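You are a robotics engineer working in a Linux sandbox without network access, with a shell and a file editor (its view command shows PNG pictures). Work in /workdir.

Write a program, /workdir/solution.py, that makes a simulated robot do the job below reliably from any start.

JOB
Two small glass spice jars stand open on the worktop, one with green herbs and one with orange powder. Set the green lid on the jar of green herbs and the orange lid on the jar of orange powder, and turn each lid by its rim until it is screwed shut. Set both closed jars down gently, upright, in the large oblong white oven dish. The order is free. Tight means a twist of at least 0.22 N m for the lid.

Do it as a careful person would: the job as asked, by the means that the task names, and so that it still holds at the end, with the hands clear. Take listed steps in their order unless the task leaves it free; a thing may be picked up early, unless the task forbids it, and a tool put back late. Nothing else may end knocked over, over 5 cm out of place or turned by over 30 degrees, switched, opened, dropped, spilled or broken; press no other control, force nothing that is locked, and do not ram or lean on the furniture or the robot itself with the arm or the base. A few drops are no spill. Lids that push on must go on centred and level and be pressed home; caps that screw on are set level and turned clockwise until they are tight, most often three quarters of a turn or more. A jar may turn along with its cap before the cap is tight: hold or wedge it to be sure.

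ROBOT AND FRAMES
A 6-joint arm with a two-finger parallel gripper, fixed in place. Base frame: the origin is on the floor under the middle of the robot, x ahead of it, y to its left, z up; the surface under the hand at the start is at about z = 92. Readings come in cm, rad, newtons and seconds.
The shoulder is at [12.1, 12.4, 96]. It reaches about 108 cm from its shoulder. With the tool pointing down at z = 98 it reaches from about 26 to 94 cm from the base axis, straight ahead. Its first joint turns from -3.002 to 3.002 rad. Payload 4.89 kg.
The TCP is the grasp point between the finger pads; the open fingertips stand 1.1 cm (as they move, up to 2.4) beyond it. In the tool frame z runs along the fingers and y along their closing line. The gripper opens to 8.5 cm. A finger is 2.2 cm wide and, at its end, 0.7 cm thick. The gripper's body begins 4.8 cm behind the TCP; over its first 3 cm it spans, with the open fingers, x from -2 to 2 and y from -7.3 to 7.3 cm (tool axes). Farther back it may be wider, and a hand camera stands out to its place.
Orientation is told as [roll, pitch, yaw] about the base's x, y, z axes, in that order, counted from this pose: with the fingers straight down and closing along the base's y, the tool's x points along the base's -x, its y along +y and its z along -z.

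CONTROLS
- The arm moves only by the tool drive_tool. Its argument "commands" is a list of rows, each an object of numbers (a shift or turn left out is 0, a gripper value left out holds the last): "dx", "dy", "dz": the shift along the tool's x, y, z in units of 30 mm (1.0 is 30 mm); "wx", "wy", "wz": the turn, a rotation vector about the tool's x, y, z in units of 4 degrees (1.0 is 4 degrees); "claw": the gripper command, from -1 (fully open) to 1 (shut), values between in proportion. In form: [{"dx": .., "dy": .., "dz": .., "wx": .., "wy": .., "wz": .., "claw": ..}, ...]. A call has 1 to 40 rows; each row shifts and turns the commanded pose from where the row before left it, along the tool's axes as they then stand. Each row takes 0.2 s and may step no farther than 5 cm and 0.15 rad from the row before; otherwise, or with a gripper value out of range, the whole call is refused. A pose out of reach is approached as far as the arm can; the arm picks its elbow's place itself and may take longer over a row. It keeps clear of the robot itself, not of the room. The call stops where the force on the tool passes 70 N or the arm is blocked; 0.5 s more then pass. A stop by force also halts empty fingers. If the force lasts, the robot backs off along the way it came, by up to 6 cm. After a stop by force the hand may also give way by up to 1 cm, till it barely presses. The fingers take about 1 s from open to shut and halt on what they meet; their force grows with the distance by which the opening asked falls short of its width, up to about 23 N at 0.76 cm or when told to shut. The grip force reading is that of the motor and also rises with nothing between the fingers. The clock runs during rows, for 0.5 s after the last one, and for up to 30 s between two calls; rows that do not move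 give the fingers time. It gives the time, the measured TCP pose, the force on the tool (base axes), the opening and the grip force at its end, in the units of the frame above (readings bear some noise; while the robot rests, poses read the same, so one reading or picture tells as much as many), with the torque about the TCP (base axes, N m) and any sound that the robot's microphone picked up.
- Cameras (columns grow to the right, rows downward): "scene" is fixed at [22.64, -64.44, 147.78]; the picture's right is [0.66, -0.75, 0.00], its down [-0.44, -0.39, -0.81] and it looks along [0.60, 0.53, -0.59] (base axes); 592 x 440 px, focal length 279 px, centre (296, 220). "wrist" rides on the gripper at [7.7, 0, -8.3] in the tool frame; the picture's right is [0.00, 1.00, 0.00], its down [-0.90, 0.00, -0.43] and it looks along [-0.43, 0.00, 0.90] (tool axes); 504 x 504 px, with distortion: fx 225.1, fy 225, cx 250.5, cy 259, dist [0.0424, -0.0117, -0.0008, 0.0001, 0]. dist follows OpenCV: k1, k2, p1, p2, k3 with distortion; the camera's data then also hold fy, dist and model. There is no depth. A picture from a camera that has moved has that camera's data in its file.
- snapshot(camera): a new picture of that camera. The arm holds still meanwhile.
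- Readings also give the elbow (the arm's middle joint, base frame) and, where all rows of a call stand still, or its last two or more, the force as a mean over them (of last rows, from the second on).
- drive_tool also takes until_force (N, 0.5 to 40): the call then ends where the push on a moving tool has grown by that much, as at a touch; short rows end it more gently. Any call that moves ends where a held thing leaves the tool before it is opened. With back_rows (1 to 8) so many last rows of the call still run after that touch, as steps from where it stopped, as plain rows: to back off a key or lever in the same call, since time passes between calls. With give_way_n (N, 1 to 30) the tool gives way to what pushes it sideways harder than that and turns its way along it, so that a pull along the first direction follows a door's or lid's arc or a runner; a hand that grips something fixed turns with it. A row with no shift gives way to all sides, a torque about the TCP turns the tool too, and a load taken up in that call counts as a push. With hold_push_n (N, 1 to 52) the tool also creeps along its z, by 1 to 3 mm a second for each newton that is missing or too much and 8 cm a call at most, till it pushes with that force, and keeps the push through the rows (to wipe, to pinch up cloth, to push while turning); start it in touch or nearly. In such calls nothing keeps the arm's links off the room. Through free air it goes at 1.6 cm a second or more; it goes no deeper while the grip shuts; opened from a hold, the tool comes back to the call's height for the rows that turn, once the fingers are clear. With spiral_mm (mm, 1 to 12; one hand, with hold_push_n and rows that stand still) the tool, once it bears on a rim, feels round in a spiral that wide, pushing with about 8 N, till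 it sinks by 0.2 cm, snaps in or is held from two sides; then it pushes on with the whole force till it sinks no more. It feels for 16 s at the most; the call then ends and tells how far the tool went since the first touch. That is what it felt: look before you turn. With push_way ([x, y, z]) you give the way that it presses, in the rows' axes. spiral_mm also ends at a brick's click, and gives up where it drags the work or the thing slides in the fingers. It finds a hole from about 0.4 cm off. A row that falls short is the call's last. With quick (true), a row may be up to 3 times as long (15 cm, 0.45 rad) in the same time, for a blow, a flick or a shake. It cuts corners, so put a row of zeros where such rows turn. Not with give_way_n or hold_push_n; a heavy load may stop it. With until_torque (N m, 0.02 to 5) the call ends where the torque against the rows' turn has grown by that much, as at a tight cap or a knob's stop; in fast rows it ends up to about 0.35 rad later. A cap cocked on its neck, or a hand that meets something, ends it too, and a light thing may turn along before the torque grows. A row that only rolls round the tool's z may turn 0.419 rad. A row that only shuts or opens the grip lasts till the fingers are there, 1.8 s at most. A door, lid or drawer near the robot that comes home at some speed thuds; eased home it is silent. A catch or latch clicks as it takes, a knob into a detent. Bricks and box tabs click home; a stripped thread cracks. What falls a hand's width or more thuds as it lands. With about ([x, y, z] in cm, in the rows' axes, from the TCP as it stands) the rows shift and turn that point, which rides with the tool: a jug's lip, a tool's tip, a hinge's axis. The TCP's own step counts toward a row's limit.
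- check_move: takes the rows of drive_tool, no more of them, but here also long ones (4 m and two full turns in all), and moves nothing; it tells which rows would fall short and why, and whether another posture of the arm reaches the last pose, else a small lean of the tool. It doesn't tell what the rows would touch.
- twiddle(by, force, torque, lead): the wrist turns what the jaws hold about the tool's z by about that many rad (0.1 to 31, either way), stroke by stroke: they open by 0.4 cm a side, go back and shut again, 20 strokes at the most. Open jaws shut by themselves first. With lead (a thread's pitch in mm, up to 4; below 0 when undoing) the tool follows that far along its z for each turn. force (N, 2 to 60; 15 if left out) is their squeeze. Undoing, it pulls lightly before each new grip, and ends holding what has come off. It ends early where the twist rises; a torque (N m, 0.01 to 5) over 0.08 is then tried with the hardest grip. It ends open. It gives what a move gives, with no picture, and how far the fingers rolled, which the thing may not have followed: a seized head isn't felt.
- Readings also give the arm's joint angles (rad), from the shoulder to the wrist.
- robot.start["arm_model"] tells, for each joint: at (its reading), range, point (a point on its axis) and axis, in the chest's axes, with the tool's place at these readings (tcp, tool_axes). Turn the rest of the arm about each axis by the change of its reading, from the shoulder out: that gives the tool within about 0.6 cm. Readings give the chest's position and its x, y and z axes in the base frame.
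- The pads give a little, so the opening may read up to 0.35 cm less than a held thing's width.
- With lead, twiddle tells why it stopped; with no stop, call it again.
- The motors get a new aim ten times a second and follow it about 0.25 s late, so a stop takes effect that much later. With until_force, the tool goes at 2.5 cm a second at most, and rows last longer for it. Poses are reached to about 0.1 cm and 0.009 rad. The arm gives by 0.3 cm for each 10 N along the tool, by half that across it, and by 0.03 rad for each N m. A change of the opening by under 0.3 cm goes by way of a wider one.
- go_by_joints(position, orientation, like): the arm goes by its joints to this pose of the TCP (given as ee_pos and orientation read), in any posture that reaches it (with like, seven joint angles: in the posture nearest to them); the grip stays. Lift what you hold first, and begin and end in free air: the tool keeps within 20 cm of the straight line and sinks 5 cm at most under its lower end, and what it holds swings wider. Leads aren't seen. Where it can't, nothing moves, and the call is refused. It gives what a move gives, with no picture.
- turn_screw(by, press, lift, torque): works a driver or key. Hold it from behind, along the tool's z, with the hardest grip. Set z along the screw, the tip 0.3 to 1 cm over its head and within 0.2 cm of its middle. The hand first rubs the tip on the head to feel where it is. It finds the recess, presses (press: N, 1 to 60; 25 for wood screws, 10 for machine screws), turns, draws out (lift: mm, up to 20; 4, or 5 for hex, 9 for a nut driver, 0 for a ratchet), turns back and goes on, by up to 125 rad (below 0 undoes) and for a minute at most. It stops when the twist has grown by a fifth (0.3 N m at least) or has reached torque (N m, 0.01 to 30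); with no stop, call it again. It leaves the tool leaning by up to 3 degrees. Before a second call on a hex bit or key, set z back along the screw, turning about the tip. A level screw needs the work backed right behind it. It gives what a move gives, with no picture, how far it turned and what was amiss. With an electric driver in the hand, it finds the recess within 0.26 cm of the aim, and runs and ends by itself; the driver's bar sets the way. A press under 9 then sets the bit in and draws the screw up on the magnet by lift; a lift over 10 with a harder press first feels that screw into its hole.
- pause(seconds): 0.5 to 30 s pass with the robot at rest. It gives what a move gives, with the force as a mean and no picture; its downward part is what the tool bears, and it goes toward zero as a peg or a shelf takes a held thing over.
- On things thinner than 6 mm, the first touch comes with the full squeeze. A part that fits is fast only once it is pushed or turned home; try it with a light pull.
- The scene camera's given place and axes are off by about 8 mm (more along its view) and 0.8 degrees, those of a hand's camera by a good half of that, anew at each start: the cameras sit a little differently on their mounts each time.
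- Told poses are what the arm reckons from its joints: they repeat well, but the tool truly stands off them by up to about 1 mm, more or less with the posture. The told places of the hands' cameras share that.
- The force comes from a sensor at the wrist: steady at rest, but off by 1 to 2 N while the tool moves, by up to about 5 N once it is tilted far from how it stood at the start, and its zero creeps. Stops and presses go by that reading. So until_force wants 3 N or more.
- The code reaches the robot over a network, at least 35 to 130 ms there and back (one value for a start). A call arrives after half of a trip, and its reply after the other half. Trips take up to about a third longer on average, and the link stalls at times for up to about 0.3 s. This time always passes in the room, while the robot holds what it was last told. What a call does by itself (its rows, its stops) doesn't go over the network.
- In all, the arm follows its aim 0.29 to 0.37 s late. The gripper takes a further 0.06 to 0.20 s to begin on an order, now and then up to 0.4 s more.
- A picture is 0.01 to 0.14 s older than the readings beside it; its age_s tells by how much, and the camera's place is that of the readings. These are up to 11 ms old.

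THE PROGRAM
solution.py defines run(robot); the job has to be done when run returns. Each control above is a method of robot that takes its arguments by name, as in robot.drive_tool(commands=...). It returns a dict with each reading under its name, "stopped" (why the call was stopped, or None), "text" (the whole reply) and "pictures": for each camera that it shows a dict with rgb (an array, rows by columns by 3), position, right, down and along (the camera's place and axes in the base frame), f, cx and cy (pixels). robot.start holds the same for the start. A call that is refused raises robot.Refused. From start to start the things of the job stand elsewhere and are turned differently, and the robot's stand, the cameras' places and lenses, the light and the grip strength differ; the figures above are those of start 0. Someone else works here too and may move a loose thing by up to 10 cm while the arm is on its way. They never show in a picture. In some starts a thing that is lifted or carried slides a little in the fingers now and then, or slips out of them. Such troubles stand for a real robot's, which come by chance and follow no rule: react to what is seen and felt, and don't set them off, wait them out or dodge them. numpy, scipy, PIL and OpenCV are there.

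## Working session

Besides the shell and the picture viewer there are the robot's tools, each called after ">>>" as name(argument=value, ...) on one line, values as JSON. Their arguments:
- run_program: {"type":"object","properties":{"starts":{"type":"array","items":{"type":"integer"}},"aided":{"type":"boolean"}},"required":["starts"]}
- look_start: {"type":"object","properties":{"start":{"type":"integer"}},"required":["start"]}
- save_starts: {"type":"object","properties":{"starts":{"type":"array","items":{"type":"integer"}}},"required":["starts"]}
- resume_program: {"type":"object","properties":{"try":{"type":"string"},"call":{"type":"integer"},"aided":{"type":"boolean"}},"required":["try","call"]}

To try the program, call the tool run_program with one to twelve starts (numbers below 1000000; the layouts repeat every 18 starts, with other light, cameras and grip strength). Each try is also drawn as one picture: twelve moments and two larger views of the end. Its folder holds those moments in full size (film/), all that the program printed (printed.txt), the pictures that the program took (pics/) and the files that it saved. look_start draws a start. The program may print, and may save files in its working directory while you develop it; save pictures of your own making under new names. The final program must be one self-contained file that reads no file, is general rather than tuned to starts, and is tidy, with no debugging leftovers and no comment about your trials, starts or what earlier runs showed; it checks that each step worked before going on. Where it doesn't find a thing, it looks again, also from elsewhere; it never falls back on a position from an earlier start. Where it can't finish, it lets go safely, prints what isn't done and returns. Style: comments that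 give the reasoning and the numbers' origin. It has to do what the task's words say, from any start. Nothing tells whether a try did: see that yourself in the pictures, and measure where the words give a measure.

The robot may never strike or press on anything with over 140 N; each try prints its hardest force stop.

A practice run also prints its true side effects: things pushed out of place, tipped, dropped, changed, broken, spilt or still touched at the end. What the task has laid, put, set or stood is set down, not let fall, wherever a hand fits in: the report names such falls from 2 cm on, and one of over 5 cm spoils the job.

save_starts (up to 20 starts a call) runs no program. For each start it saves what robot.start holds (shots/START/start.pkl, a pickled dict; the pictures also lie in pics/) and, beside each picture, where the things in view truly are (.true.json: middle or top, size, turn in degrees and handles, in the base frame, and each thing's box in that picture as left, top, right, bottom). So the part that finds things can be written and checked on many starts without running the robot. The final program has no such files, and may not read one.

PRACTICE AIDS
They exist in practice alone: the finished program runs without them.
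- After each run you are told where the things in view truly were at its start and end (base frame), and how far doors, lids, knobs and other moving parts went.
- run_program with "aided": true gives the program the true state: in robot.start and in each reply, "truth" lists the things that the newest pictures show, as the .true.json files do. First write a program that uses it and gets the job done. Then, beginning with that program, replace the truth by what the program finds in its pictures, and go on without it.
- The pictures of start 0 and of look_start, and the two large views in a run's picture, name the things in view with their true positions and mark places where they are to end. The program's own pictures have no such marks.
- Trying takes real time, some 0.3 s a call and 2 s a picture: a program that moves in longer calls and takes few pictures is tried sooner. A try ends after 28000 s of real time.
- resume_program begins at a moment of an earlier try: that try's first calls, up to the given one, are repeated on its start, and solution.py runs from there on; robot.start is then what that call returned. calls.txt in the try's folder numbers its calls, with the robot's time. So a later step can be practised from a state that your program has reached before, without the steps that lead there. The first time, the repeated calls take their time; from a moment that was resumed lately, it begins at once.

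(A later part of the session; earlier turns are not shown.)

```bash
cd /workdir && cut -c1-200 runs/083_start108/log.txt | sed -n 195,300p; cat runs/083_start108/printed.txt | cut -c1-200 | tail -20
```

```text
   < locate True
 > set_upright <jar of orange powder [76.14 -2.2  97.2 ] ax[0. 0. 1.]>
 > brace <jar of orange powder [76.14 -2.2  97.2 ] ax[0. 0. 1.]>
  > carry_to_dish <jar of orange powder [76.14 -2.2  97.2 ] ax[0. 0. 1.]> <function Job.brace.<locals>.<lambda> at 0x7f622940eca0>
   > pick <jar of orange powder [76.14 -2.2  97.2 ] ax[0. 0. 1.]>
    = plan_grasp <jar of orange powder [76.14 -2.2  97.2 ] ax[0. 0. 1.]> -> P([76.14 -2.2  99.1 ] y-2.42 l0.00)
    > find <jar of orange powder [76.14 -2.2  97.2 ] ax[0. 0. 1.]> -2.42
     #137 2 t 238.6 70.28 -7.85 117.97 o -0.002 0.011 -2.421 F 0.9 1.0 0.4 M -0.14 0.14 0.0 op 6.67 0.1 j6 2.087 
     #138 3 t 239.9 70.39 -8.0 107.23 o 0.002 -0.003 -2.421 F 0.3 0.5 -0.2 M -0.07 0.05 0.02 op 6.67 0.0 j6 2.089 
     #139 snap 19
      = fit_lid [V19] orange lid [ 76.14  -2.2  101.5 ] [0. 0. 1.] a2 -> [[ 76.17  -2.15 101.5 ],[0. 0. 1.],0.21]
     = pinpoint V19 <jar of orange powder [76.14 -2.2  97.2 ] ax[0. 0. 1.]> -> [[ 76.17  -2.15 101.5 ],True]
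    = plan_grasp <jar of orange powder [76.17 -2.15 97.2 ] ax[0. 0. 1.]> -> P([76.17 -2.15 99.1 ] y-2.42 l0.00)
    #140 3 t 241.6 76.19 -2.07 107.21 o 0.003 -0.005 -2.421 F 0.9 0.3 -0.7 M -0.05 0.1 0.0 op 6.67 0.0 j6 2.201  s 76.1 -2.3 97.0 -137.0 0 l 76.1 -2.3 101.5 -14.0 0
    #141 3 until_f=6.00 t 242.9 76.21 -2.19 105.85 o -0.005 0.002 -2.421 F 0.9 0.6 0.0 M -0.07 0.13 0.01 op 6.67 0.0 j6 2.196  s 76.1 -2.3 97.0 -137.0 0 l 76.1 -2.3 101.5 -14.0 0
    #142 snap 20
     = fit_lid [V20] orange lid [ 76.2   -2.12 101.5 ] [0. 0. 1.] a2 -> [[ 76.27  -2.06 101.5 ],[0. 0. 1.],0.54]
    = pinpoint V20 <jar of orange powder [76.17 -2.15 97.2 ] ax[0. 0. 1.]> -> [[ 76.27  -2.06 101.5 ],True]
    #143 14 until_f=6.00 t 246.6 76.22 -2.22 99.1 o 0.007 0.004 -2.419 F 0.6 0.3 -0.2 M -0.06 0.08 0.01 op 6.67 0.0 j6 2.197  s 76.1 -2.3 97.0 -137.0 0 l 76.1 -2.3 101.5 -14.0 0
     #144 1 t 247.5 76.14 -2.16 99.7 o -0.007 -0.002 -2.429 F 0.4 0.8 -0.9 M -0.12 0.05 0.0 op 6.67 0.0 j6 2.206  s 76.1 -2.3 97.0 -137.0 0 l 76.1 -2.3 101.5 -14.0 0
     #145 3 t 248.8 76.11 -2.19 99.1 o 0.002 -0.005 -2.421 F 0.4 0.4 -0.6 M -0.05 0.04 0.01 op 6.67 0.0 j6 2.199  s 76.1 -2.3 97.0 -137.0 0 l 76.1 -2.3 101.5 -14.0 0
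     #146 4 t 250.3 76.12 -2.19 99.11 o 0.002 -0.005 -2.421 F 0.6 0.0 -0.7 M 0.0 0.07 0.02 op 6.67 0.1 j6 2.199  s 76.1 -2.3 97.0 -137.0 0 l 76.1 -2.3 101.5 -14.0 0
     #147 1 t 251.2 76.22 -2.13 99.68 o 0.005 0.002 -2.421 F 0.5 0.4 -0.7 M -0.06 0.06 -0.01 op 6.67 0.0 j6 2.197  s 76.1 -2.3 97.0 -137.0 0 l 76.1 -2.3 101.5 -14.0 0
     #148 2 t 252.3 76.24 -2.16 99.13 o -0.004 -0.002 -2.421 F 0.7 0.3 -0.3 M -0.06 0.09 0.01 op 6.67 0.1 j6 2.197  s 76.1 -2.3 97.0 -137.0 0 l 76.1 -2.3 101.5 -14.0 0
     #149 4 t 253.8 76.23 -2.16 99.12 o -0.004 -0.002 -2.421 F 0.5 0.8 -0.3 M -0.12 0.05 0.02 op 6.67 0.0 j6 2.197  s 76.1 -2.3 97.0 -137.0 0 l 76.1 -2.3 101.5 -14.0 0
     #150 1 t 254.7 76.11 -2.19 99.72 o 0.0 0.005 -2.421 F 0.2 0.3 -0.3 M -0.04 0.03 0.0 op 6.67 0.0 j6 2.196  s 76.1 -2.3 97.0 -137.0 0 l 76.1 -2.3 101.5 -14.0 0
     #151 3 t 256.0 76.11 -2.07 99.12 o -0.005 -0.002 -2.421 F 0.1 0.9 0.0 M -0.13 0.0 0.0 op 6.67 0.1 j6 2.197  s 76.1 -2.3 97.0 -137.0 0 l 76.1 -2.3 101.5 -14.0 0
     #152 4 t 257.5 76.11 -2.08 99.11 o -0.005 -0.002 -2.421 F -0.1 0.4 -0.4 M -0.06 -0.02 0.01 op 6.67 0.1 j6 2.197  s 76.1 -2.3 97.0 -137.0 0 l 76.1 -2.3 101.5 -14.0 0
    = weigh  -> 0.33
    #153 1 t 259.6 76.12 -2.09 99.14 o -0.003 -0.002 -2.421 F 0.0 0.3 -0.4 M -0.05 -0.01 0.01 op 4.28 20.7 j6 2.197  s 76.0 -2.2 97.0 -137.0 0 l 76.0 -2.2 101.5 -14.0 0
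      #154 3 t 260.9 76.19 -2.17 101.67 o -0.003 -0.002 -2.421 F 1.0 0.4 -1.5 M -0.05 0.14 -0.01 op 4.28 20.5 j6 2.197  s 76.1 -2.2 99.5 -137.0 0 l 76.1 -2.2 104.0 -14.0 0
      #155 2 t 262.0 76.16 -2.15 101.05 o 0.007 0.0 -2.421 F 0.2 0.5 -1.4 M -0.08 0.03 0.02 op 4.28 20.7 j6 2.199  s 76.1 -2.3 98.9 -137.0 1 l 76.1 -2.2 103.4 -14.0 1
      #156 4 t 263.5 76.16 -2.15 101.07 o 0.007 0.002 -2.421 F -0.1 0.6 -1.1 M -0.1 -0.02 0.02 op 4.28 20.9 j6 2.199  s 76.1 -2.3 98.9 -137.0 1 l 76.1 -2.2 103.4 -14.0 1
     = weigh 1 -> 1.19
    = bears_jar 0.33 True -> True
   < pick True
   = plan_put [[ 72.39 -31.29  92.  ],[ 70.72 -30.19  92.  ],[ 74.06 -32.39  92.  ]] -> P([ 72.39 -31.29  99.14] y-2.42 l0.00)
   #157 3 t 265.3 76.2 -2.17 107.62 o -0.002 0.0 -2.421 F 0.7 0.1 -2.3 M -0.02 0.09 -0.01 op 4.28 20.7 j6 2.197  s 76.1 -2.2 105.5 -137.0 0 l 76.1 -2.2 109.9 -14.0 0
   #158 12 t 268.4 72.39 -31.32 107.56 o -0.002 0.0 -2.421 F 0.6 1.0 -2.1 M -0.15 0.09 0.0 op 4.28 20.6 j6 1.796  s 72.3 -31.4 105.4 -133.0 0 l 72.3 -31.4 109.8 -10.0 0
   #159 snap 21
   = fit_lid [V] orange lid [ 72.39 -31.32 109.92] [0. 0. 1.] a2 -> [[ 72.87 -30.97 109.92],[0. 0. 1.],5.16]
   = fit_lid [V] orange lid [ 72.39 -31.32 109.92] [0. 0. 1.] a2 -> [[ 72.37 -31.3  109.3 ],[0. 0. 1.],1.96]
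   = fit_lid [V] orange lid [ 72.39 -31.32 109.92] [0. 0. 1.] a3 -> [[ 72.65 -31.08 109.5 ],[0. 0. 1.],1.34]
     rim [ 0.68 32.32]
   > put [[ 72.39 -31.29  92.  ],[ 74.06 -32.39  92.  ],[ 70.72 -30.19  92.  ]]
    = plan_put [[ 72.39 -31.29  92.  ],[ 74.06 -32.39  92.  ],[ 70.72 -30.19  92.  ]] -> P([ 72.39 -31.29  99.14] y-2.42 l0.00)
    #160 1 t 270.2 72.4 -31.3 107.57 o -0.002 0.0 -2.421 F 0.1 1.2 -2.2 M -0.17 0.01 0.0 op 4.28 20.4 j6 1.796  s 72.3 -31.3 105.4 -133.0 0 l 72.3 -31.4 109.8 -10.0 0
    #161 12 until_f=6.00 t 273.4 72.45 -31.31 101.7 o -0.002 0.0 -2.421 F 0.0 0.5 -1.1 M -0.09 0.0 0.02 op 4.28 20.1 j6 1.796  s 72.4 -31.4 99.5 -133.0 0 l 72.4 -31.4 104.0 -10.0 0
    #162 40 until_f=4.00 t 277.9 72.45 -31.27 99.23 o 0.011 0.003 -2.421 F 1.1 0.3 -0.1 M -0.04 0.16 0.01 op 4.28 20.2 j6 1.796 STOP20: force on tool  s 72.4 -31.4 97.0 -133.0 1 l 72.3 -31.3 101.5 -10
    #163 34 until_f=4.00 t 279.1 72.5 -31.3 99.22 o -0.002 0.0 -2.42 F 1.2 0.7 0.2 M -0.15 0.1 0.02 op 4.28 20.4 j6 1.798 STOP3: force on tool c s 72.4 -31.4 97.0 -133.0 0 l 72.4 -31.4 101.5 -10.0 0
    #164 1 t 280.4 72.5 -31.3 99.21 o -0.002 0.0 -2.42 F 0.8 1.1 0.0 M -0.17 0.12 0.02 op 6.73 0.0 j6 1.798  s 72.4 -31.4 97.0 -133.0 0 l 72.4 -31.4 101.5 -10.0 0
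    #165 5 t 282.1 72.49 -31.28 105.9 o 0.002 0.0 -2.429 F 0.8 0.3 -1.0 M -0.04 0.12 -0.02 op 6.73 0.1 j6 1.806  s 72.4 -31.4 97.0 -133.0 0 l 72.4 -31.4 101.5 -10.0 0
  > grip_lid <jar of orange powder [ 72.5 -31.3  97.2] ax[0. 0. 1.]> 1.98
   #166 1 t 283.5 72.49 -31.28 105.9 o 0.0 0.0 -2.429 F 0.8 -0.2 -1.2 M 0.02 0.11 -0.01 op 6.32 0.1 j6 1.806  s 72.4 -31.4 97.0 -133.0 0 l 72.4 -31.4 101.5 -10.0 0
   > find <jar of orange powder [ 72.5 -31.3  97.2] ax[0. 0. 1.]> 1.98
    #167 1 t 284.4 72.5 -31.27 107.16 o 0.002 0.0 -2.429 F -0.2 0.8 -0.5 M -0.11 -0.03 -0.01 op 6.32 0.0 j6 1.806  s 72.4 -31.4 97.0 -133.0 0 l 72.4 -31.4 101.5 -10.0 0
    #168 37 t 292.5 68.84 -24.09 107.15 o 0.002 -0.001 1.976 F 0.3 0.5 -0.8 M -0.06 0.03 0.0 op 6.32 0.0 j6 -2.541 
    #169 snap 22
      rim [ 0.94 24.  ]
     = fit_lid [V22] orange lid [ 72.5 -31.3 101.5] [0. 0. 1.] a2 -> [[ 72.43 -31.28 101.5 ],[0. 0. 1.],0.48]
    = pinpoint V22 <jar of orange powder [ 72.5 -31.3  97.2] ax[0. 0. 1.]> -> [[ 72.43 -31.28 101.5 ],True]
   #170 3 t 294.0 72.45 -31.26 107.18 o -0.002 -0.004 1.981 F -0.4 1.4 -0.2 M -0.21 -0.07 0.0 op 6.32 0.1 j6 -2.604  s 72.4 -31.4 97.0 -133.0 0 l 72.4 -31.4 101.5 -10.0 0
   #171 3 until_f=6.00 t 295.3 72.38 -31.33 105.85 o 0.001 0.002 1.974 F 0.2 0.7 0.1 M -0.09 0.02 0.01 op 6.32 0.0 j6 -2.597  s 72.4 -31.4 97.0 -133.0 0 l 72.4 -31.4 101.5 -10.0 0
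   #172 6 until_f=6.00 t 297.2 72.46 -31.27 103.16 o 0.0 0.0 1.983 F 0.6 0.4 0.0 M -0.07 0.08 0.01 op 6.32 0.1 j6 -2.606  s 72.4 -31.4 97.0 -133.0 0 l 72.4 -31.4 101.5 -10.0 0
   #173 1 t 298.7 72.47 -31.27 103.14 o 0.0 0.0 1.983 F 0.5 0.2 0.8 M -0.05 0.1 0.01 op 3.88 20.5 j6 -2.606  s 72.4 -31.4 97.0 -133.0 0 l 72.5 -31.4 101.5 -10.0 0
  #174 1 t 299.6 72.46 -31.29 103.39 o 0.0 0.0 1.983 F 0.2 0.6 -1.7 M -0.09 0.02 0.0 op 3.88 20.8 j6 -2.606  s 72.4 -31.3 97.3 -133.0 0 l 72.5 -31.3 101.7 -10.0 0
  #175 20 until_f=4.00 t 302.9 71.62 -32.59 103.42 o -0.002 -0.002 1.983 F 1.4 2.3 -2.1 M -0.08 0.06 -0.01 op 3.88 20.6 j6 -2.628 STOP14: force on tool  s 71.6 -32.6 97.3 -133.0 0 l 71.6 -32.7 101.8 -
  #176 7 until_f=4.00 t 304.6 71.66 -32.56 103.13 o -0.002 0.0 1.983 F -0.4 1.1 -0.1 M -0.08 -0.07 0.02 op 3.88 20.3 j6 -2.627 STOP5: force on tool c s 71.6 -32.7 97.0 -133.0 0 l 71.6 -32.6 101.5 -10.
  > tighten <jar of orange powder [ 71.66 -32.56  97.2 ] ax[0. 0. 1.]> [[1.30,23,2],[1.40,23,2],[1.35,12,8]] [1.15,6,10] [-0.55 -0.84  0.  ]
   #177 4 hold_pu=26.39 t 306.1 71.62 -32.56 103.11 o -0.007 0.005 1.982 F 1.3 4.2 25.1 M 0.03 0.07 0.01 op 3.88 20.8 j6 -2.628  s 71.6 -32.6 97.0 -133.0 0 l 71.6 -32.6 101.5 -10.0 0
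   #178 2 hold_pu=26.39 t 307.2 71.69 -32.66 103.1 o -0.012 -0.002 1.188 F 3.9 2.7 24.3 M -0.07 0.07 0.26 op 3.88 20.7 j6 -1.834  s 71.6 -32.7 97.0 -179.0 0 l 71.6 -32.7 101.5 -56.0 0
   #179 4 hold_pu=28.98 t 308.8 71.66 -32.67 103.09 o -0.015 -0.003 1.183 F 5.4 4.7 27.7 M 0.02 -0.07 0.07 op 3.88 20.9 j6 -1.831  s 71.6 -32.7 97.0 -179.0 0 l 71.6 -32.7 101.5 -56.0 0
   #180 2 hold_pu=28.98 t 309.9 71.57 -32.79 103.04 o -0.011 -0.009 0.384 F 2.9 1.7 26.8 M -0.01 0.04 0.21 op 3.88 20.7 j6 -1.031  s 71.5 -32.8 97.0 136.0 0 l 71.5 -32.8 101.5 -101.0 0
   #181 4 hold_pu=27.95 t 311.4 71.57 -32.81 103.04 o -0.009 -0.009 0.377 F 3.4 3.8 27.0 M 0.07 -0.03 0.01 op 3.88 20.7 j6 -1.026  s 71.5 -32.8 97.0 135.0 0 l 71.5 -32.8 101.4 -102.0 0
   #182 8 hold_pu=27.95 t 313.7 71.49 -32.98 102.9 o 0.007 -0.011 -1.292 F 2.1 1.6 25.6 M -0.13 -0.02 0.23 op 3.88 20.4 j6 0.642  s 71.5 -33.0 97.0 41.0 0 l 71.5 -33.0 101.5 164.0 0
   #183 4 hold_pu=29.58 t 315.2 71.48 -32.99 102.9 o 0.011 -0.009 -1.297 F 3.1 4.9 28.0 M -0.06 0.03 0.05 op 3.88 21.2 j6 0.646  s 71.5 -33.0 97.0 41.0 0 l 71.5 -33.0 101.5 164.0 0
   #184 2 hold_pu=29.58 t 316.4 71.45 -33.0 102.4 o 0.014 0.0 -2.093 F 3.4 1.6 21.8 M 0.03 0.11 0.21 op 3.91 20.6 j6 1.442  s 71.5 -33.0 97.0 1.0 0 l 71.5 -33.0 101.5 124.0 0
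  PRINT [o 258 True G21]
  > tighten <jar of orange powder [ 71.45 -33.    97.2 ] ax[0. 0. 1.]> [[1.30,23,2],[1.40,23,2],[1.35,12,8]] [1.15,6,10] [-0.55 -0.84  0.  ]
   > grip_lid <jar of orange powder [ 71.45 -33.    97.2 ] ax[0. 0. 1.]> 1.15
    #185 1 t 319.2 71.45 -33.0 102.41 o 0.012 0.0 -2.095 F 0.8 -0.4 -0.6 M 0.05 0.1 0.0 op 3.91 8.9 j6 1.443  s 71.5 -33.0 97.0 1.0 0 l 71.5 -33.0 101.5 124.0 0
    #186 4 hold_pu=19.46 t 321.3 71.47 -33.0 102.1 o 0.005 0.0 -2.103 F -0.6 1.3 13.9 M 0.0 0.14 0.03 op 3.88 10.6 j6 1.452  s 71.5 -33.0 97.0 1.0 0 l 71.5 -33.0 101.5 123.0 0
    #187 4 hold_pu=2.00 t 322.8 71.48 -33.01 102.11 o 0.002 0.0 -2.103 F 0.5 0.8 2.8 M -0.13 0.04 0.02 op 3.88 10.9 j6 1.452  s 71.5 -33.0 97.0 1.0 0 l 71.5 -33.0 101.5 123.0 0
    #188 1 t 324.1 71.47 -33.01 102.01 o 0.002 0.0 -2.103 F 0.7 1.2 0.0 M -0.17 0.1 0.01 op 5.52 0.0 j6 1.452  s 71.5 -33.0 97.0 1.0 0 l 71.5 -33.0 101.5 123.0 0
    #189 28 t 330.4 71.47 -33.01 103.15 o 0.007 -0.002 1.152 F 0.3 -0.1 -0.3 M 0.01 0.04 0.0 op 5.52 0.0 j6 -1.803  s 71.5 -33.0 97.0 1.0 0 l 71.5 -33.0 101.5 123.0 0
    #190 1 t 332.4 71.47 -33.02 103.15 o 0.007 -0.002 1.152 F 0.3 -0.2 -0.4 M 0.01 0.04 0.0 op 3.88 20.7 j6 -1.803  s 71.5 -33.0 97.0 1.0 0 l 71.5 -33.0 101.5 123.0 0
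   #191 4 hold_pu=26.91 t 333.9 71.46 -33.04 103.12 o -0.003 -0.003 1.154 F -0.2 4.2 25.4 M 0.11 0.02 0.0 op 3.88 20.7 j6 -1.805  s 71.5 -33.0 97.0 0.0 0 l 71.5 -33.0 101.5 123.0 0
   #192 2 hold_pu=26.91 t 335.0 71.44 -33.11 103.03 o -0.007 -0.011 0.36 F 3.5 2.1 26.2 M -0.07 0.05 0.19 op 3.88 20.5 j6 -1.012  s 71.5 -33.1 97.0 -44.0 0 l 71.5 -33.1 101.5 78.0 0
   #193 4 hold_pu=28.70 t 336.5 71.44 -33.13 103.02 o -0.005 -0.012 0.353 F 3.2 4.7 27.9 M 0.01 -0.01 0.0 op 3.88 21.0 j6 -1.007  s 71.5 -33.1 97.0 -45.0 0 l 71.5 -33.1 101.4 78.0 0
   #194 2 hold_pu=28.70 t 337.7 71.46 -33.13 102.48 o 0.005 -0.013 -0.447 F 5.8 3.5 18.9 M 0.0 -0.15 0.22 op 3.91 20.4 j6 -0.208  s 71.7 -33.3 97.0 -83.0 0 l 71.7 -33.3 101.5 39.0 0
   > grip_lid <jar of orange powder [ 71.46 -33.13  97.2 ] ax[0. 0. 1.]> 1.15
    #195 1 t 340.1 71.47 -33.13 102.48 o 0.005 -0.013 -0.448 F 0.1 0.3 -0.2 M -0.06 0.0 0.01 op 3.91 9.3 j6 -0.206  s 71.7 -33.3 97.0 -84.0 0 l 71.7 -33.3 101.5 38.0 0
    #196 4 hold_pu=20.02 t 342.2 71.52 -33.15 101.98 o 0.0 -0.007 -0.455 F -0.5 0.8 13.2 M 0.01 0.07 0.01 op 3.88 10.2 j6 -0.195  s 71.7 -33.3 97.0 -84.0 0 l 71.7 -33.3 101.5 38.0 0
    #197 4 hold_pu=2.00 t 343.7 71.53 -33.16 101.99 o 0.0 -0.003 -0.456 F 0.6 0.3 1.9 M -0.08 0.02 0.02 op 3.88 10.9 j6 -0.195  s 71.7 -33.3 97.0 -84.0 0 l 71.7 -33.3 101.5 38.0 0
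    #198 1 t 345.0 71.49 -33.12 101.84 o 0.002 0.007 -0.456 F 0.5 0.2 -0.6 M -0.04 0.07 0.01 op 5.52 0.0 j6 -0.195  s 71.7 -33.3 97.0 -84.0 0 l 71.7 -33.3 101.5 38.0 0
    #199 14 t 348.6 71.49 -33.14 103.15 o -0.003 0.003 1.15 F 0.0 0.4 -0.9 M -0.06 0.01 0.0 op 5.52 0.0 j6 -1.801  s 71.7 -33.3 97.0 -84.0 0 l 71.7 -33.3 101.5 38.0 0
    #200 1 t 349.9 71.52 -33.14 103.16 o -0.003 0.003 1.15 F 0.1 0.3 -0.4 M -0.06 0.01 0.0 op 3.88 21.1 j6 -1.801  s 71.6 -33.2 97.0 -84.0 1 l 71.5 -33.1 101.5 38.0 1
   #201 4 hold_pu=28.49 t 351.4 71.56 -33.2 103.1 o -0.019 0.0 1.152 F 5.0 3.7 27.0 M -0.04 -0.05 0.02 op 3.84 20.9 j6 -1.805  s 71.6 -33.2 97.0 -84.0 1 l 71.6 -33.2 101.5 38.0 1
   #202 8 hold_pu=28.49 t 353.7 71.51 -33.26 102.78 o 0.0 -0.012 -0.515 F 1.8 2.3 25.8 M -0.03 0.03 0.24 op 3.84 20.4 j6 -0.138  s 71.5 -33.3 97.0 -176.0 0 l 71.5 -33.3 101.5 -54.0 0
   > grip_lid <jar of orange powder [ 71.51 -33.26  97.2 ] ax[0. 0. 1.]> 1.15
    #203 1 t 356.1 71.51 -33.25 102.79 o -0.002 -0.012 -0.517 F 0.4 0.8 -0.7 M -0.14 0.05 0.01 op 3.84 11.0 j6 -0.136  s 71.5 -33.3 97.0 -176.0 0 l 71.5 -33.3 101.5 -54.0 0
    #204 4 hold_pu=22.40 t 357.6 71.54 -33.3 102.37 o 0.0 -0.007 -0.523 F -1.0 1.3 15.1 M -0.05 -0.03 0.06 op 3.84 11.4 j6 -0.129  s 71.5 -33.3 97.0 -177.0 0 l 71.5 -33.3 101.5 -55.0 0
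    #205 4 hold_pu=22.96 t 359.1 71.56 -33.29 101.76 o 0.0 -0.009 -0.525 F 0.3 1.3 17.3 M -0.05 0.08 0.05 op 3.84 10.5 j6 -0.129  s 71.5 -33.3 97.0 -177.0 0 l 71.5 -33.3 101.5 -55.0 0
    #206 4 hold_pu=2.00 t 360.6 71.58 -33.3 101.76 o 0.0 -0.004 -0.525 F 0.6 0.8 2.9 M -0.12 0.01 0.02 op 3.84 10.8 j6 -0.127  s 71.5 -33.3 97.0 -177.0 0 l 71.6 -33.3 101.5 -55.0 0
    #207 1 t 361.9 71.48 -33.24 101.6 o 0.0 -0.004 -0.525 F 0.0 0.9 -0.8 M -0.13 0.01 0.02 op 5.49 0.1 j6 -0.127  s 71.5 -33.3 97.0 -177.0 0 l 71.5 -33.3 101.5 -55.0 0
    #208 14 t 365.4 71.53 -33.27 103.15 o 0.0 0.0 1.15 F 0.7 1.5 -0.8 M -0.23 0.09 0.0 op 5.49 0.1 j6 -1.805  s 71.5 -33.3 97.0 -177.0 0 l 71.5 -33.3 101.5 -55.0 0
[o 258 False G21]
Trying again: there is no place in reach for the jar of orange powder.
[o 258 True G21]
[o 260 True G20]
[o 260 True G21]
Trying again: the jar of orange powder slipped out of the fingers.
Trying again: something was in the way.
Trying again: something was in the way.
Trying again: something was in the way.
Trying again: something was in the way.
Trying again: something was in the way.
Trying again: something was in the way.
Trying again: something was in the way.
Trying again: something was in the way.
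[g 258 False G21]
[g 259 True G20]
[g 260 True G20]
[g 260 True G21]
The jar of orange powder is NOT DONE: it does not stand in the dish.
The jar of green herbs is done.
```

```bash
cd /workdir && grep -n "STATE 242" runs/083_start108/log.txt; awk '/STATE 242/,/STATE 303/' runs/083_start108/log.txt | cut -c1-190
```

```text
342: STATE 242
 STATE 242
 #243 1 t 425.6 72.13 -32.98 103.14 o 0.0 -0.002 1.944 F 0.2 0.6 0.4 M -0.09 0.01 0.02 op 5.52 0.1 j6 -2.588  s 72.1 -33.0 97.0 -69.0 0 l 72.1 -33.0 101.5 53.0 0
 #244 1 t 426.9 72.13 -32.98 103.14 o 0.0 -0.002 1.944 F 0.1 0.5 0.2 M -0.08 0.0 0.02 op 6.73 0.1 j6 -2.59  s 72.1 -33.0 97.0 -69.0 0 l 72.1 -33.0 101.5 53.0 0
 #245 2 t 428.0 72.13 -32.95 107.19 o 0.0 -0.002 1.944 F 1.2 0.9 -0.4 M -0.14 0.16 0.01 op 6.73 0.1 j6 -2.588  s 72.1 -33.0 97.0 -69.0 0 l 72.1 -33.0 101.5 53.0 0
 #246 3 t 429.5 72.06 -33.01 118.04 o 0.0 -0.002 1.944 F 1.1 0.6 -0.1 M -0.08 0.15 0.0 op 6.73 0.1 j6 -2.59  s 72.1 -33.0 97.0 -69.0 0 l 72.1 -33.0 101.5 53.0 0
 #247 6 t 431.4 64.42 -43.5 118.0 o 0.002 -0.005 1.273 F 0.7 1.1 -0.1 M -0.15 0.09 0.01 op 6.73 0.1 j6 -2.1 
 #248 snap 23
   rim [ 0.2 84. ]
 #249 18 t 435.8 64.39 -43.51 117.96 o -0.003 -0.002 -0.824 F 0.6 0.8 0.1 M -0.12 0.08 0.02 op 6.73 0.0 j6 -0.002 
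 #250 snap 24
   rim [ 0.13 83.31]
 #251 18 t 440.2 64.38 -43.51 117.97 o 0.0 0.0 -2.927 F 0.3 1.2 0.2 M -0.17 0.04 0.03 op 6.73 0.0 j6 2.101 
 #252 snap 25
   rim [ 0.01 79.42]
 = find_dish [V23,V24,V25] -> Dish([ 63.58 -44.17] 148.0)
 > carry_to_dish <jar of orange powder [ 72.13 -32.98  97.2 ] ax[0. 0. 1.]> <bound method Job.dish_spots of <<run_path>.Job object at 0x7f6229599400>>
  > pick <jar of orange powder [ 72.13 -32.98  97.2 ] ax[0. 0. 1.]>
   = plan_grasp <jar of orange powder [ 72.13 -32.98  97.2 ] ax[0. 0. 1.]> -> P([ 72.13 -32.98  99.1 ] y-2.04 l0.00)
   > find <jar of orange powder [ 72.13 -32.98  97.2 ] ax[0. 0. 1.]> -2.04
    #253 8 t 443.3 68.94 -40.33 117.99 o 0.002 -0.004 -2.044 F -0.6 0.3 -0.5 M -0.05 -0.11 0.02 op 6.73 0.1 j6 1.295 
    #254 3 t 444.6 68.91 -40.31 107.22 o -0.002 0.003 -2.046 F 0.9 1.3 0.5 M -0.21 0.1 0.03 op 6.73 0.0 j6 1.293 
    #255 snap 26
      rim [ 0.89 75.48]
     = fit_lid [V26] orange lid [ 72.13 -32.98 101.5 ] [0. 0. 1.] a2 -> [[ 72.09 -32.87 101.5 ],[0. 0. 1.],0.62]
    = pinpoint V26 <jar of orange powder [ 72.13 -32.98  97.2 ] ax[0. 0. 1.]> -> [[ 72.09 -32.87 101.5 ],True]
   = plan_grasp <jar of orange powder [ 72.09 -32.87  97.2 ] ax[0. 0. 1.]> -> P([ 72.09 -32.87  99.1 ] y-2.04 l0.00)
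   #256 3 t 446.3 72.08 -32.9 107.15 o -0.004 0.002 -2.037 F 0.0 0.5 0.1 M -0.07 -0.03 0.01 op 6.73 0.1 j6 1.393  s 72.1 -33.0 97.0 -69.0 0 l 72.1 -33.0 101.5 53.0 0
   #257 3 until_f=6.00 t 447.6 72.07 -32.89 105.92 o 0.005 0.002 -2.045 F 1.4 0.5 -0.1 M -0.07 0.19 0.04 op 6.73 0.1 j6 1.4  s 72.1 -33.0 97.0 -69.0 0 l 72.1 -33.0 101.5 53.0 0
   #258 snap 27
     rim [ 0.53 36.67]
    = fit_lid [V27] orange lid [ 72.19 -32.88 101.5 ] [0. 0. 1.] a2 -> [[ 72.24 -32.72 101.5 ],[0. 0. 1.],0.91]
   = pinpoint V27 <jar of orange powder [ 72.09 -32.87  97.2 ] ax[0. 0. 1.]> -> [[ 72.24 -32.72 101.5 ],True]
   #259 14 until_f=6.00 t 451.4 72.07 -32.81 99.03 o 0.0 -0.004 -2.045 F 1.4 0.7 0.2 M -0.11 0.17 0.04 op 6.73 0.1 j6 1.403  s 72.1 -33.0 97.0 -69.0 0 l 72.1 -33.0 101.5 53.0 0
    #260 1 t 452.5 72.06 -32.92 99.65 o -0.001 -0.004 -2.038 F 1.0 0.6 -0.9 M -0.09 0.13 0.01 op 6.73 0.0 j6 1.395  s 72.1 -33.0 97.0 -69.0 0 l 72.1 -33.0 101.5 53.0 0
    #261 2 t 453.6 72.16 -32.83 99.16 o 0.0 0.008 -2.046 F 0.6 1.3 0.2 M -0.2 0.08 0.02 op 6.73 0.1 j6 1.4  s 72.1 -33.0 97.0 -69.0 0 l 72.1 -33.0 101.5 53.0 0
    #262 4 t 455.1 72.16 -32.82 99.15 o 0.0 0.008 -2.046 F 0.3 1.1 0.0 M -0.16 0.03 0.02 op 6.73 0.1 j6 1.4  s 72.1 -33.0 97.0 -69.0 0 l 72.1 -33.0 101.5 53.0 0
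    #263 1 t 456.0 72.09 -32.95 99.69 o 0.0 -0.004 -2.045 F 1.0 0.4 0.1 M -0.06 0.13 0.0 op 6.73 0.0 j6 1.401  s 72.1 -33.0 97.0 -69.0 0 l 72.1 -33.0 101.5 53.0 0
    #264 2 t 457.1 72.07 -32.85 99.15 o 0.0 -0.003 -2.037 F 1.0 0.5 0.2 M -0.07 0.13 0.02 op 6.73 0.0 j6 1.395  s 72.1 -33.0 97.0 -69.0 0 l 72.1 -33.0 101.5 53.0 0
    #265 4 t 458.6 72.07 -32.85 99.13 o 0.0 -0.003 -2.037 F 1.0 0.7 0.3 M -0.09 0.14 0.02 op 6.73 0.0 j6 1.395  s 72.1 -33.0 97.0 -69.0 0 l 72.1 -33.0 101.5 53.0 0
    #266 1 t 459.5 72.02 -32.81 99.67 o 0.0 0.007 -2.044 F 0.4 0.6 -0.3 M -0.09 0.05 0.01 op 6.73 0.1 j6 1.398  s 72.1 -33.0 97.0 -69.0 0 l 72.1 -33.0 101.5 53.0 0
    #267 2 t 460.7 72.19 -32.84 99.15 o 0.0 -0.005 -2.044 F 0.4 1.0 -0.2 M -0.15 0.04 0.03 op 6.73 0.2 j6 1.401  s 72.1 -33.0 97.0 -69.0 0 l 72.1 -33.0 101.5 53.0 0
    #268 4 t 462.2 72.19 -32.84 99.12 o 0.0 -0.004 -2.044 F 0.0 1.1 -0.1 M -0.17 -0.01 0.03 op 6.73 0.1 j6 1.401  s 72.1 -33.0 97.0 -69.0 0 l 72.1 -33.0 101.5 53.0 0
   = weigh  -> -0.01
   #269 1 t 464.3 72.19 -32.84 99.13 o 0.0 -0.004 -2.044 F -0.2 0.9 -0.2 M -0.13 -0.03 0.03 op 4.19 21.0 j6 1.401  s 72.1 -33.0 97.0 -69.0 0 l 72.1 -33.0 101.5 53.0 0
     #270 3 t 465.6 72.09 -32.98 101.75 o 0.0 -0.004 -2.044 F 0.5 0.7 -2.3 M -0.12 0.06 0.0 op 4.19 20.8 j6 1.4  s 72.0 -33.1 99.6 -69.0 0 l 72.0 -33.1 104.1 53.0 0
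     #271 3 t 466.9 72.12 -32.88 101.08 o 0.005 0.002 -2.044 F 0.3 0.3 -1.5 M -0.05 0.04 0.01 op 4.19 21.1 j6 1.398  s 72.0 -33.0 99.0 -69.0 0 l 72.0 -33.0 103.4 53.0 0
     #272 4 t 468.4 72.11 -32.88 101.08 o 0.005 0.002 -2.044 F -0.1 0.1 -1.1 M -0.02 -0.03 0.02 op 4.19 20.7 j6 1.398  s 72.0 -33.0 99.0 -69.0 0 l 72.0 -33.0 103.4 53.0 0
    = weigh 1 -> 1.17
   = bears_jar -0.01 True -> True
  < pick True
  = plan_put a15 -> P([ 67.85 -46.76  99.73] y-2.02 l0.00)
  #273 3 t 470.8 72.07 -32.88 107.63 o -0.007 0.009 -2.044 F -0.2 1.5 0.1 M -0.22 -0.03 0.0 op 0.0 15.5 j6 1.396 STOP3: held thing left
 PRINT Trying again: the jar of orange powder slipped out of the fingers.
 STATE 273
 #274 1 t 472.5 72.07 -32.88 107.63 o -0.007 0.009 -2.044 F 0.2 1.4 0.0 M -0.2 0.02 0.0 op 6.73 0.1 j6 1.396 
 > take_stock <jar of orange powder [ 72.05 -32.93 105.7 ] ax[-0.   -0.01  1.  ]>
  > search <jar of orange powder [ 72.05 -32.93 105.7 ] ax[-0.   -0.01  1.  ]>
   #275 3 t 473.9 72.05 -32.83 118.02 o 0.0 0.007 -2.042 F -0.5 0.5 0.4 M -0.08 -0.08 0.0 op 6.73 0.0 j6 1.396 
   #276 6 t 475.8 72.05 -32.93 118.0 o -0.004 0.005 -2.745 F 0.4 1.2 -1.0 M -0.18 0.04 0.01 op 6.73 0.1 j6 2.098 
   #277 snap 28
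     rim [ 0.78 74.88]
   #278 18 t 480.2 72.05 -32.97 118.01 o -0.005 -0.004 -0.646 F 0.2 0.9 0.2 M -0.14 0.01 0.01 op 6.73 0.0 j6 0.002 
   #279 snap 29
     rim [ 0.95 68.31]
   #280 18 t 484.6 72.03 -32.95 118.01 o 0.002 0.002 1.457 F 0.1 0.7 -0.4 M -0.11 0.01 0.02 op 6.73 0.0 j6 -2.103 
   #281 snap 30
     rim [ 0.94 56.  ]
   > locate [V28,V29,V30] <jar of orange powder [ 72.05 -32.93 105.7 ] ax[-0.   -0.01  1.  ]>
    = fit_lid [V28,V29,V30] orange lid [ 62.26 -25.83  94.6 ] [0. 0. 1.] a3 0.50 -> [[ 62.58 -26.04  93.91],[ 0.26 -0.01  0.97],1.15]
    = fit_lid [V28,V29,V30] orange lid [ 62.58 -26.04  93.91] [-0.9   0.44  0.  ] a3 -> [[ 62.38 -25.97  93.95],[-0.9   0.44  0.  ],0.61]
   < locate True
 > set_upright <jar of orange powder [ 66.24 -27.87  94.15] ax[-0.9   0.44  0.  ]>
  > fetch <jar of orange powder [ 66.24 -27.87  94.15] ax[-0.9   0.44  0.  ]>
   > pick <jar of orange powder [ 66.24 -27.87  94.15] ax[-0.9   0.44  0.  ]>
    = plan_grasp <jar of orange powder [ 66.24 -27.87  94.15] ax[-0.9   0.44  0.  ]> -> P([ 64.88 -27.2   95.07] y-0.46 l-0.79)
    > find <jar of orange powder [ 66.24 -27.87  94.15] ax[-0.9   0.44  0.  ]> -0.46
     #282 16 t 489.3 69.7 -29.09 117.99 o 0.0 0.0 -0.455 F -0.4 1.2 0.0 M -0.18 -0.07 0.01 op 6.73 0.0 j6 -0.166 
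     #283 3 t 490.6 69.72 -29.0 107.26 o 0.0 0.002 -0.455 F -0.1 1.0 0.3 M -0.16 -0.04 0.02 op 6.73 0.0 j6 -0.164 
     #284 snap 31
      = fit_lid [V31] orange lid [ 62.62 -26.02  94.15] [-0.9   0.44  0.  ] a2 -> [[ 62.42 -25.96  94.15],[-0.9   0.44  0.  ],0.51]
     = pinpoint V31 <jar of orange powder [ 66.24 -27.87  94.15] ax[-0.9   0.44  0.  ]> -> [[ 62.42 -25.96  94.15],True]
    = plan_grasp <jar of orange powder [ 66.28 -27.85  94.15] ax[-0.9   0.44  0.  ]> -> P([ 64.91 -27.18  95.07] y-0.46 l-0.79)
    #285 7 t 493.0 64.89 -27.22 107.24 o 0.009 -0.785 -0.459 F 1.3 -0.6 -0.4 M 0.05 0.06 -0.06 op 6.73 0.0 j6 -0.182  s 66.3 -28.4 94.2 -121.0 90 l 62.4 -26.1 94.2 59.0 90
    #286 15 until_f=6.00 t 496.7 64.85 -27.23 99.74 o -0.009 -0.784 -0.456 F 0.3 -0.4 0.3 M 0.04 0.03 -0.02 op 6.73 0.1 j6 -0.178  s 66.3 -28.4 94.2 -121.0 90 l 62.4 -26.1 94.2 59.0 90
    #287 10 until_f=6.00 t 498.1 64.86 -27.23 99.32 o 0.005 -0.787 -0.457 F 0.3 0.0 1.2 M -0.02 0.03 -0.06 op 6.73 0.1 j6 -0.182 STOP4: force on tool c s 66.3 -28.4 94.2 -121.0 90 l 62.4 -26
    #288 1 t 498.9 64.85 -27.2 99.72 o 0.009 -0.786 -0.459 F 0.8 -0.6 -0.2 M 0.05 0.05 -0.03 op 6.73 0.1 j6 -0.182  s 66.3 -28.4 94.2 -121.0 90 l 62.4 -26.1 94.2 59.0 90
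 PRINT Trying again: something was in the way.
 STATE 288
 #289 2 t 500.1 64.87 -27.16 107.19 o -0.007 -0.782 -0.456 F -0.2 -0.5 -0.5 M 0.01 -0.08 -0.01 op 6.73 0.0 j6 -0.178  s 66.3 -28.4 94.2 -121.0 90 l 62.4 -26.1 94.2 59.0 90
 > take_stock <jar of orange powder [ 66.28 -27.85  94.15] ax[-0.9   0.44  0.  ]>
  > search <jar of orange powder [ 66.28 -27.85  94.15] ax[-0.9   0.44  0.  ]>
   #290 3 t 501.4 64.91 -27.11 118.03 o -0.009 -0.782 -0.456 F 0.3 -0.8 -0.8 M 0.04 -0.06 -0.01 op 6.73 0.0 j6 -0.176  s 66.3 -28.4 94.2 -121.0 90 l 62.4 -26.1 94.2 59.0 90
   #291 18 t 505.7 66.22 -27.88 118.03 o 0.0 -0.007 1.473 F 0.5 0.2 0.1 M -0.05 0.06 0.01 op 6.73 0.2 j6 -2.112  s 66.3 -28.4 94.2 -121.0 90
   #292 snap 32
     rim [ 0.96 42.  ]
   #293 18 t 510.1 66.21 -27.9 118.06 o -0.005 -0.002 -0.637 F 0.1 0.0 0.6 M -0.01 0.0 0.01 op 6.73 0.0 j6 0.002  s 66.3 -28.4 94.2 -121.0 90
   #294 snap 33
     rim [ 0.96 70.05]
   #295 18 t 514.6 66.21 -27.91 118.04 o 0.002 0.003 -2.738 F 0.2 0.5 0.4 M -0.08 0.01 0.02 op 6.73 0.1 j6 2.1  s 66.3 -28.4 94.2 -121.0 90
   #296 snap 34
     rim [ 0.82 75.62]
   > locate [V32,V33,V34] <jar of orange powder [ 66.28 -27.85  94.15] ax[-0.9   0.44  0.  ]>
    = fit_lid [V32,V33,V34] orange lid [ 62.42 -25.94  94.55] [0. 0. 1.] a3 0.50 -> [[ 62.62 -26.11  93.95],[ 0.2  -0.07  0.98],1.21]
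    = fit_lid [V32,V33,V34] orange lid [ 62.62 -26.11  93.95] [-0.89  0.46  0.  ] a3 -> [[ 62.43 -26.04  94.06],[-0.89  0.46  0.  ],0.41]
   < locate True
 > set_upright <jar of orange powder [ 66.25 -28.02  94.15] ax[-0.89  0.46  0.  ]>
  > fetch <jar of orange powder [ 66.25 -28.02  94.15] ax[-0.89  0.46  0.  ]>
   > pick <jar of orange powder [ 66.25 -28.02  94.15] ax[-0.89  0.46  0.  ]>
    = plan_grasp <jar of orange powder [ 66.25 -28.02  94.15] ax[-0.89  0.46  0.  ]> -> P([ 64.9  -27.32  95.07] y-0.48 l-0.79)
    > find <jar of orange powder [ 66.25 -28.02  94.15] ax[-0.89  0.46  0.  ]> -0.48
     #297 19 t 519.9 69.88 -29.36 118.06 o 0.002 0.001 -0.481 F -0.5 1.1 0.7 M -0.17 -0.09 0.03 op 6.73 0.1 j6 -0.141 
     #298 3 t 521.2 69.83 -29.3 107.15 o 0.002 0.0 -0.478 F 0.8 0.5 0.2 M -0.09 0.08 0.03 op 6.73 0.2 j6 -0.145 
     #299 snap 35
      = fit_lid [V35] orange lid [ 62.43 -26.04  94.15] [-0.89  0.46  0.  ] a2 -> [[ 62.44 -25.98  94.15],[-0.89  0.46  0.  ],0.52]
     = pinpoint V35 <jar of orange powder [ 66.25 -28.02  94.15] ax[-0.89  0.46  0.  ]> -> [[ 62.44 -25.98  94.15],True]
    = plan_grasp <jar of orange powder [ 66.26 -27.96  94.15] ax[-0.89  0.46  0.  ]> -> P([ 64.91 -27.26  95.07] y-0.48 l-0.79)
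    #300 7 t 523.5 64.93 -27.35 107.13 o 0.0 -0.789 -0.477 F 0.4 -0.2 0.0 M 0.03 0.0 -0.04 op 6.73 0.1 j6 -0.161  s 66.3 -28.4 94.2 -121.0 90 l 62.4 -26.1 94.2 59.0 90
    #301 15 until_f=6.00 t 527.2 64.87 -27.27 99.84 o 0.0 -0.787 -0.487 F -0.5 0.1 0.6 M 0.02 -0.04 -0.01 op 6.73 0.1 j6 -0.152  s 66.3 -28.4 94.2 -121.0 90 l 62.4 -26.1 94.2 59.0 90
    #302 10 until_f=6.00 t 528.6 64.88 -27.27 99.33 o -0.007 -0.789 -0.48 F 0.3 0.7 0.8 M 0.07 0.0 -0.01 op 6.73 0.2 j6 -0.155 STOP4: force on tool c s 66.3 -28.4 94.2 -121.0 90 l 62.4 -26.1
    #303 1 t 529.5 64.9 -27.27 99.8 o 0.005 -0.782 -0.488 F -0.1 -0.2 -0.5 M 0.03 -0.08 -0.01 op 6.73 0.2 j6 -0.152  s 66.3 -28.4 94.2 -121.0 90 l 62.4 -26.1 94.2 59.0 90
 PRINT Trying again: something was in the way.
 STATE 303
```

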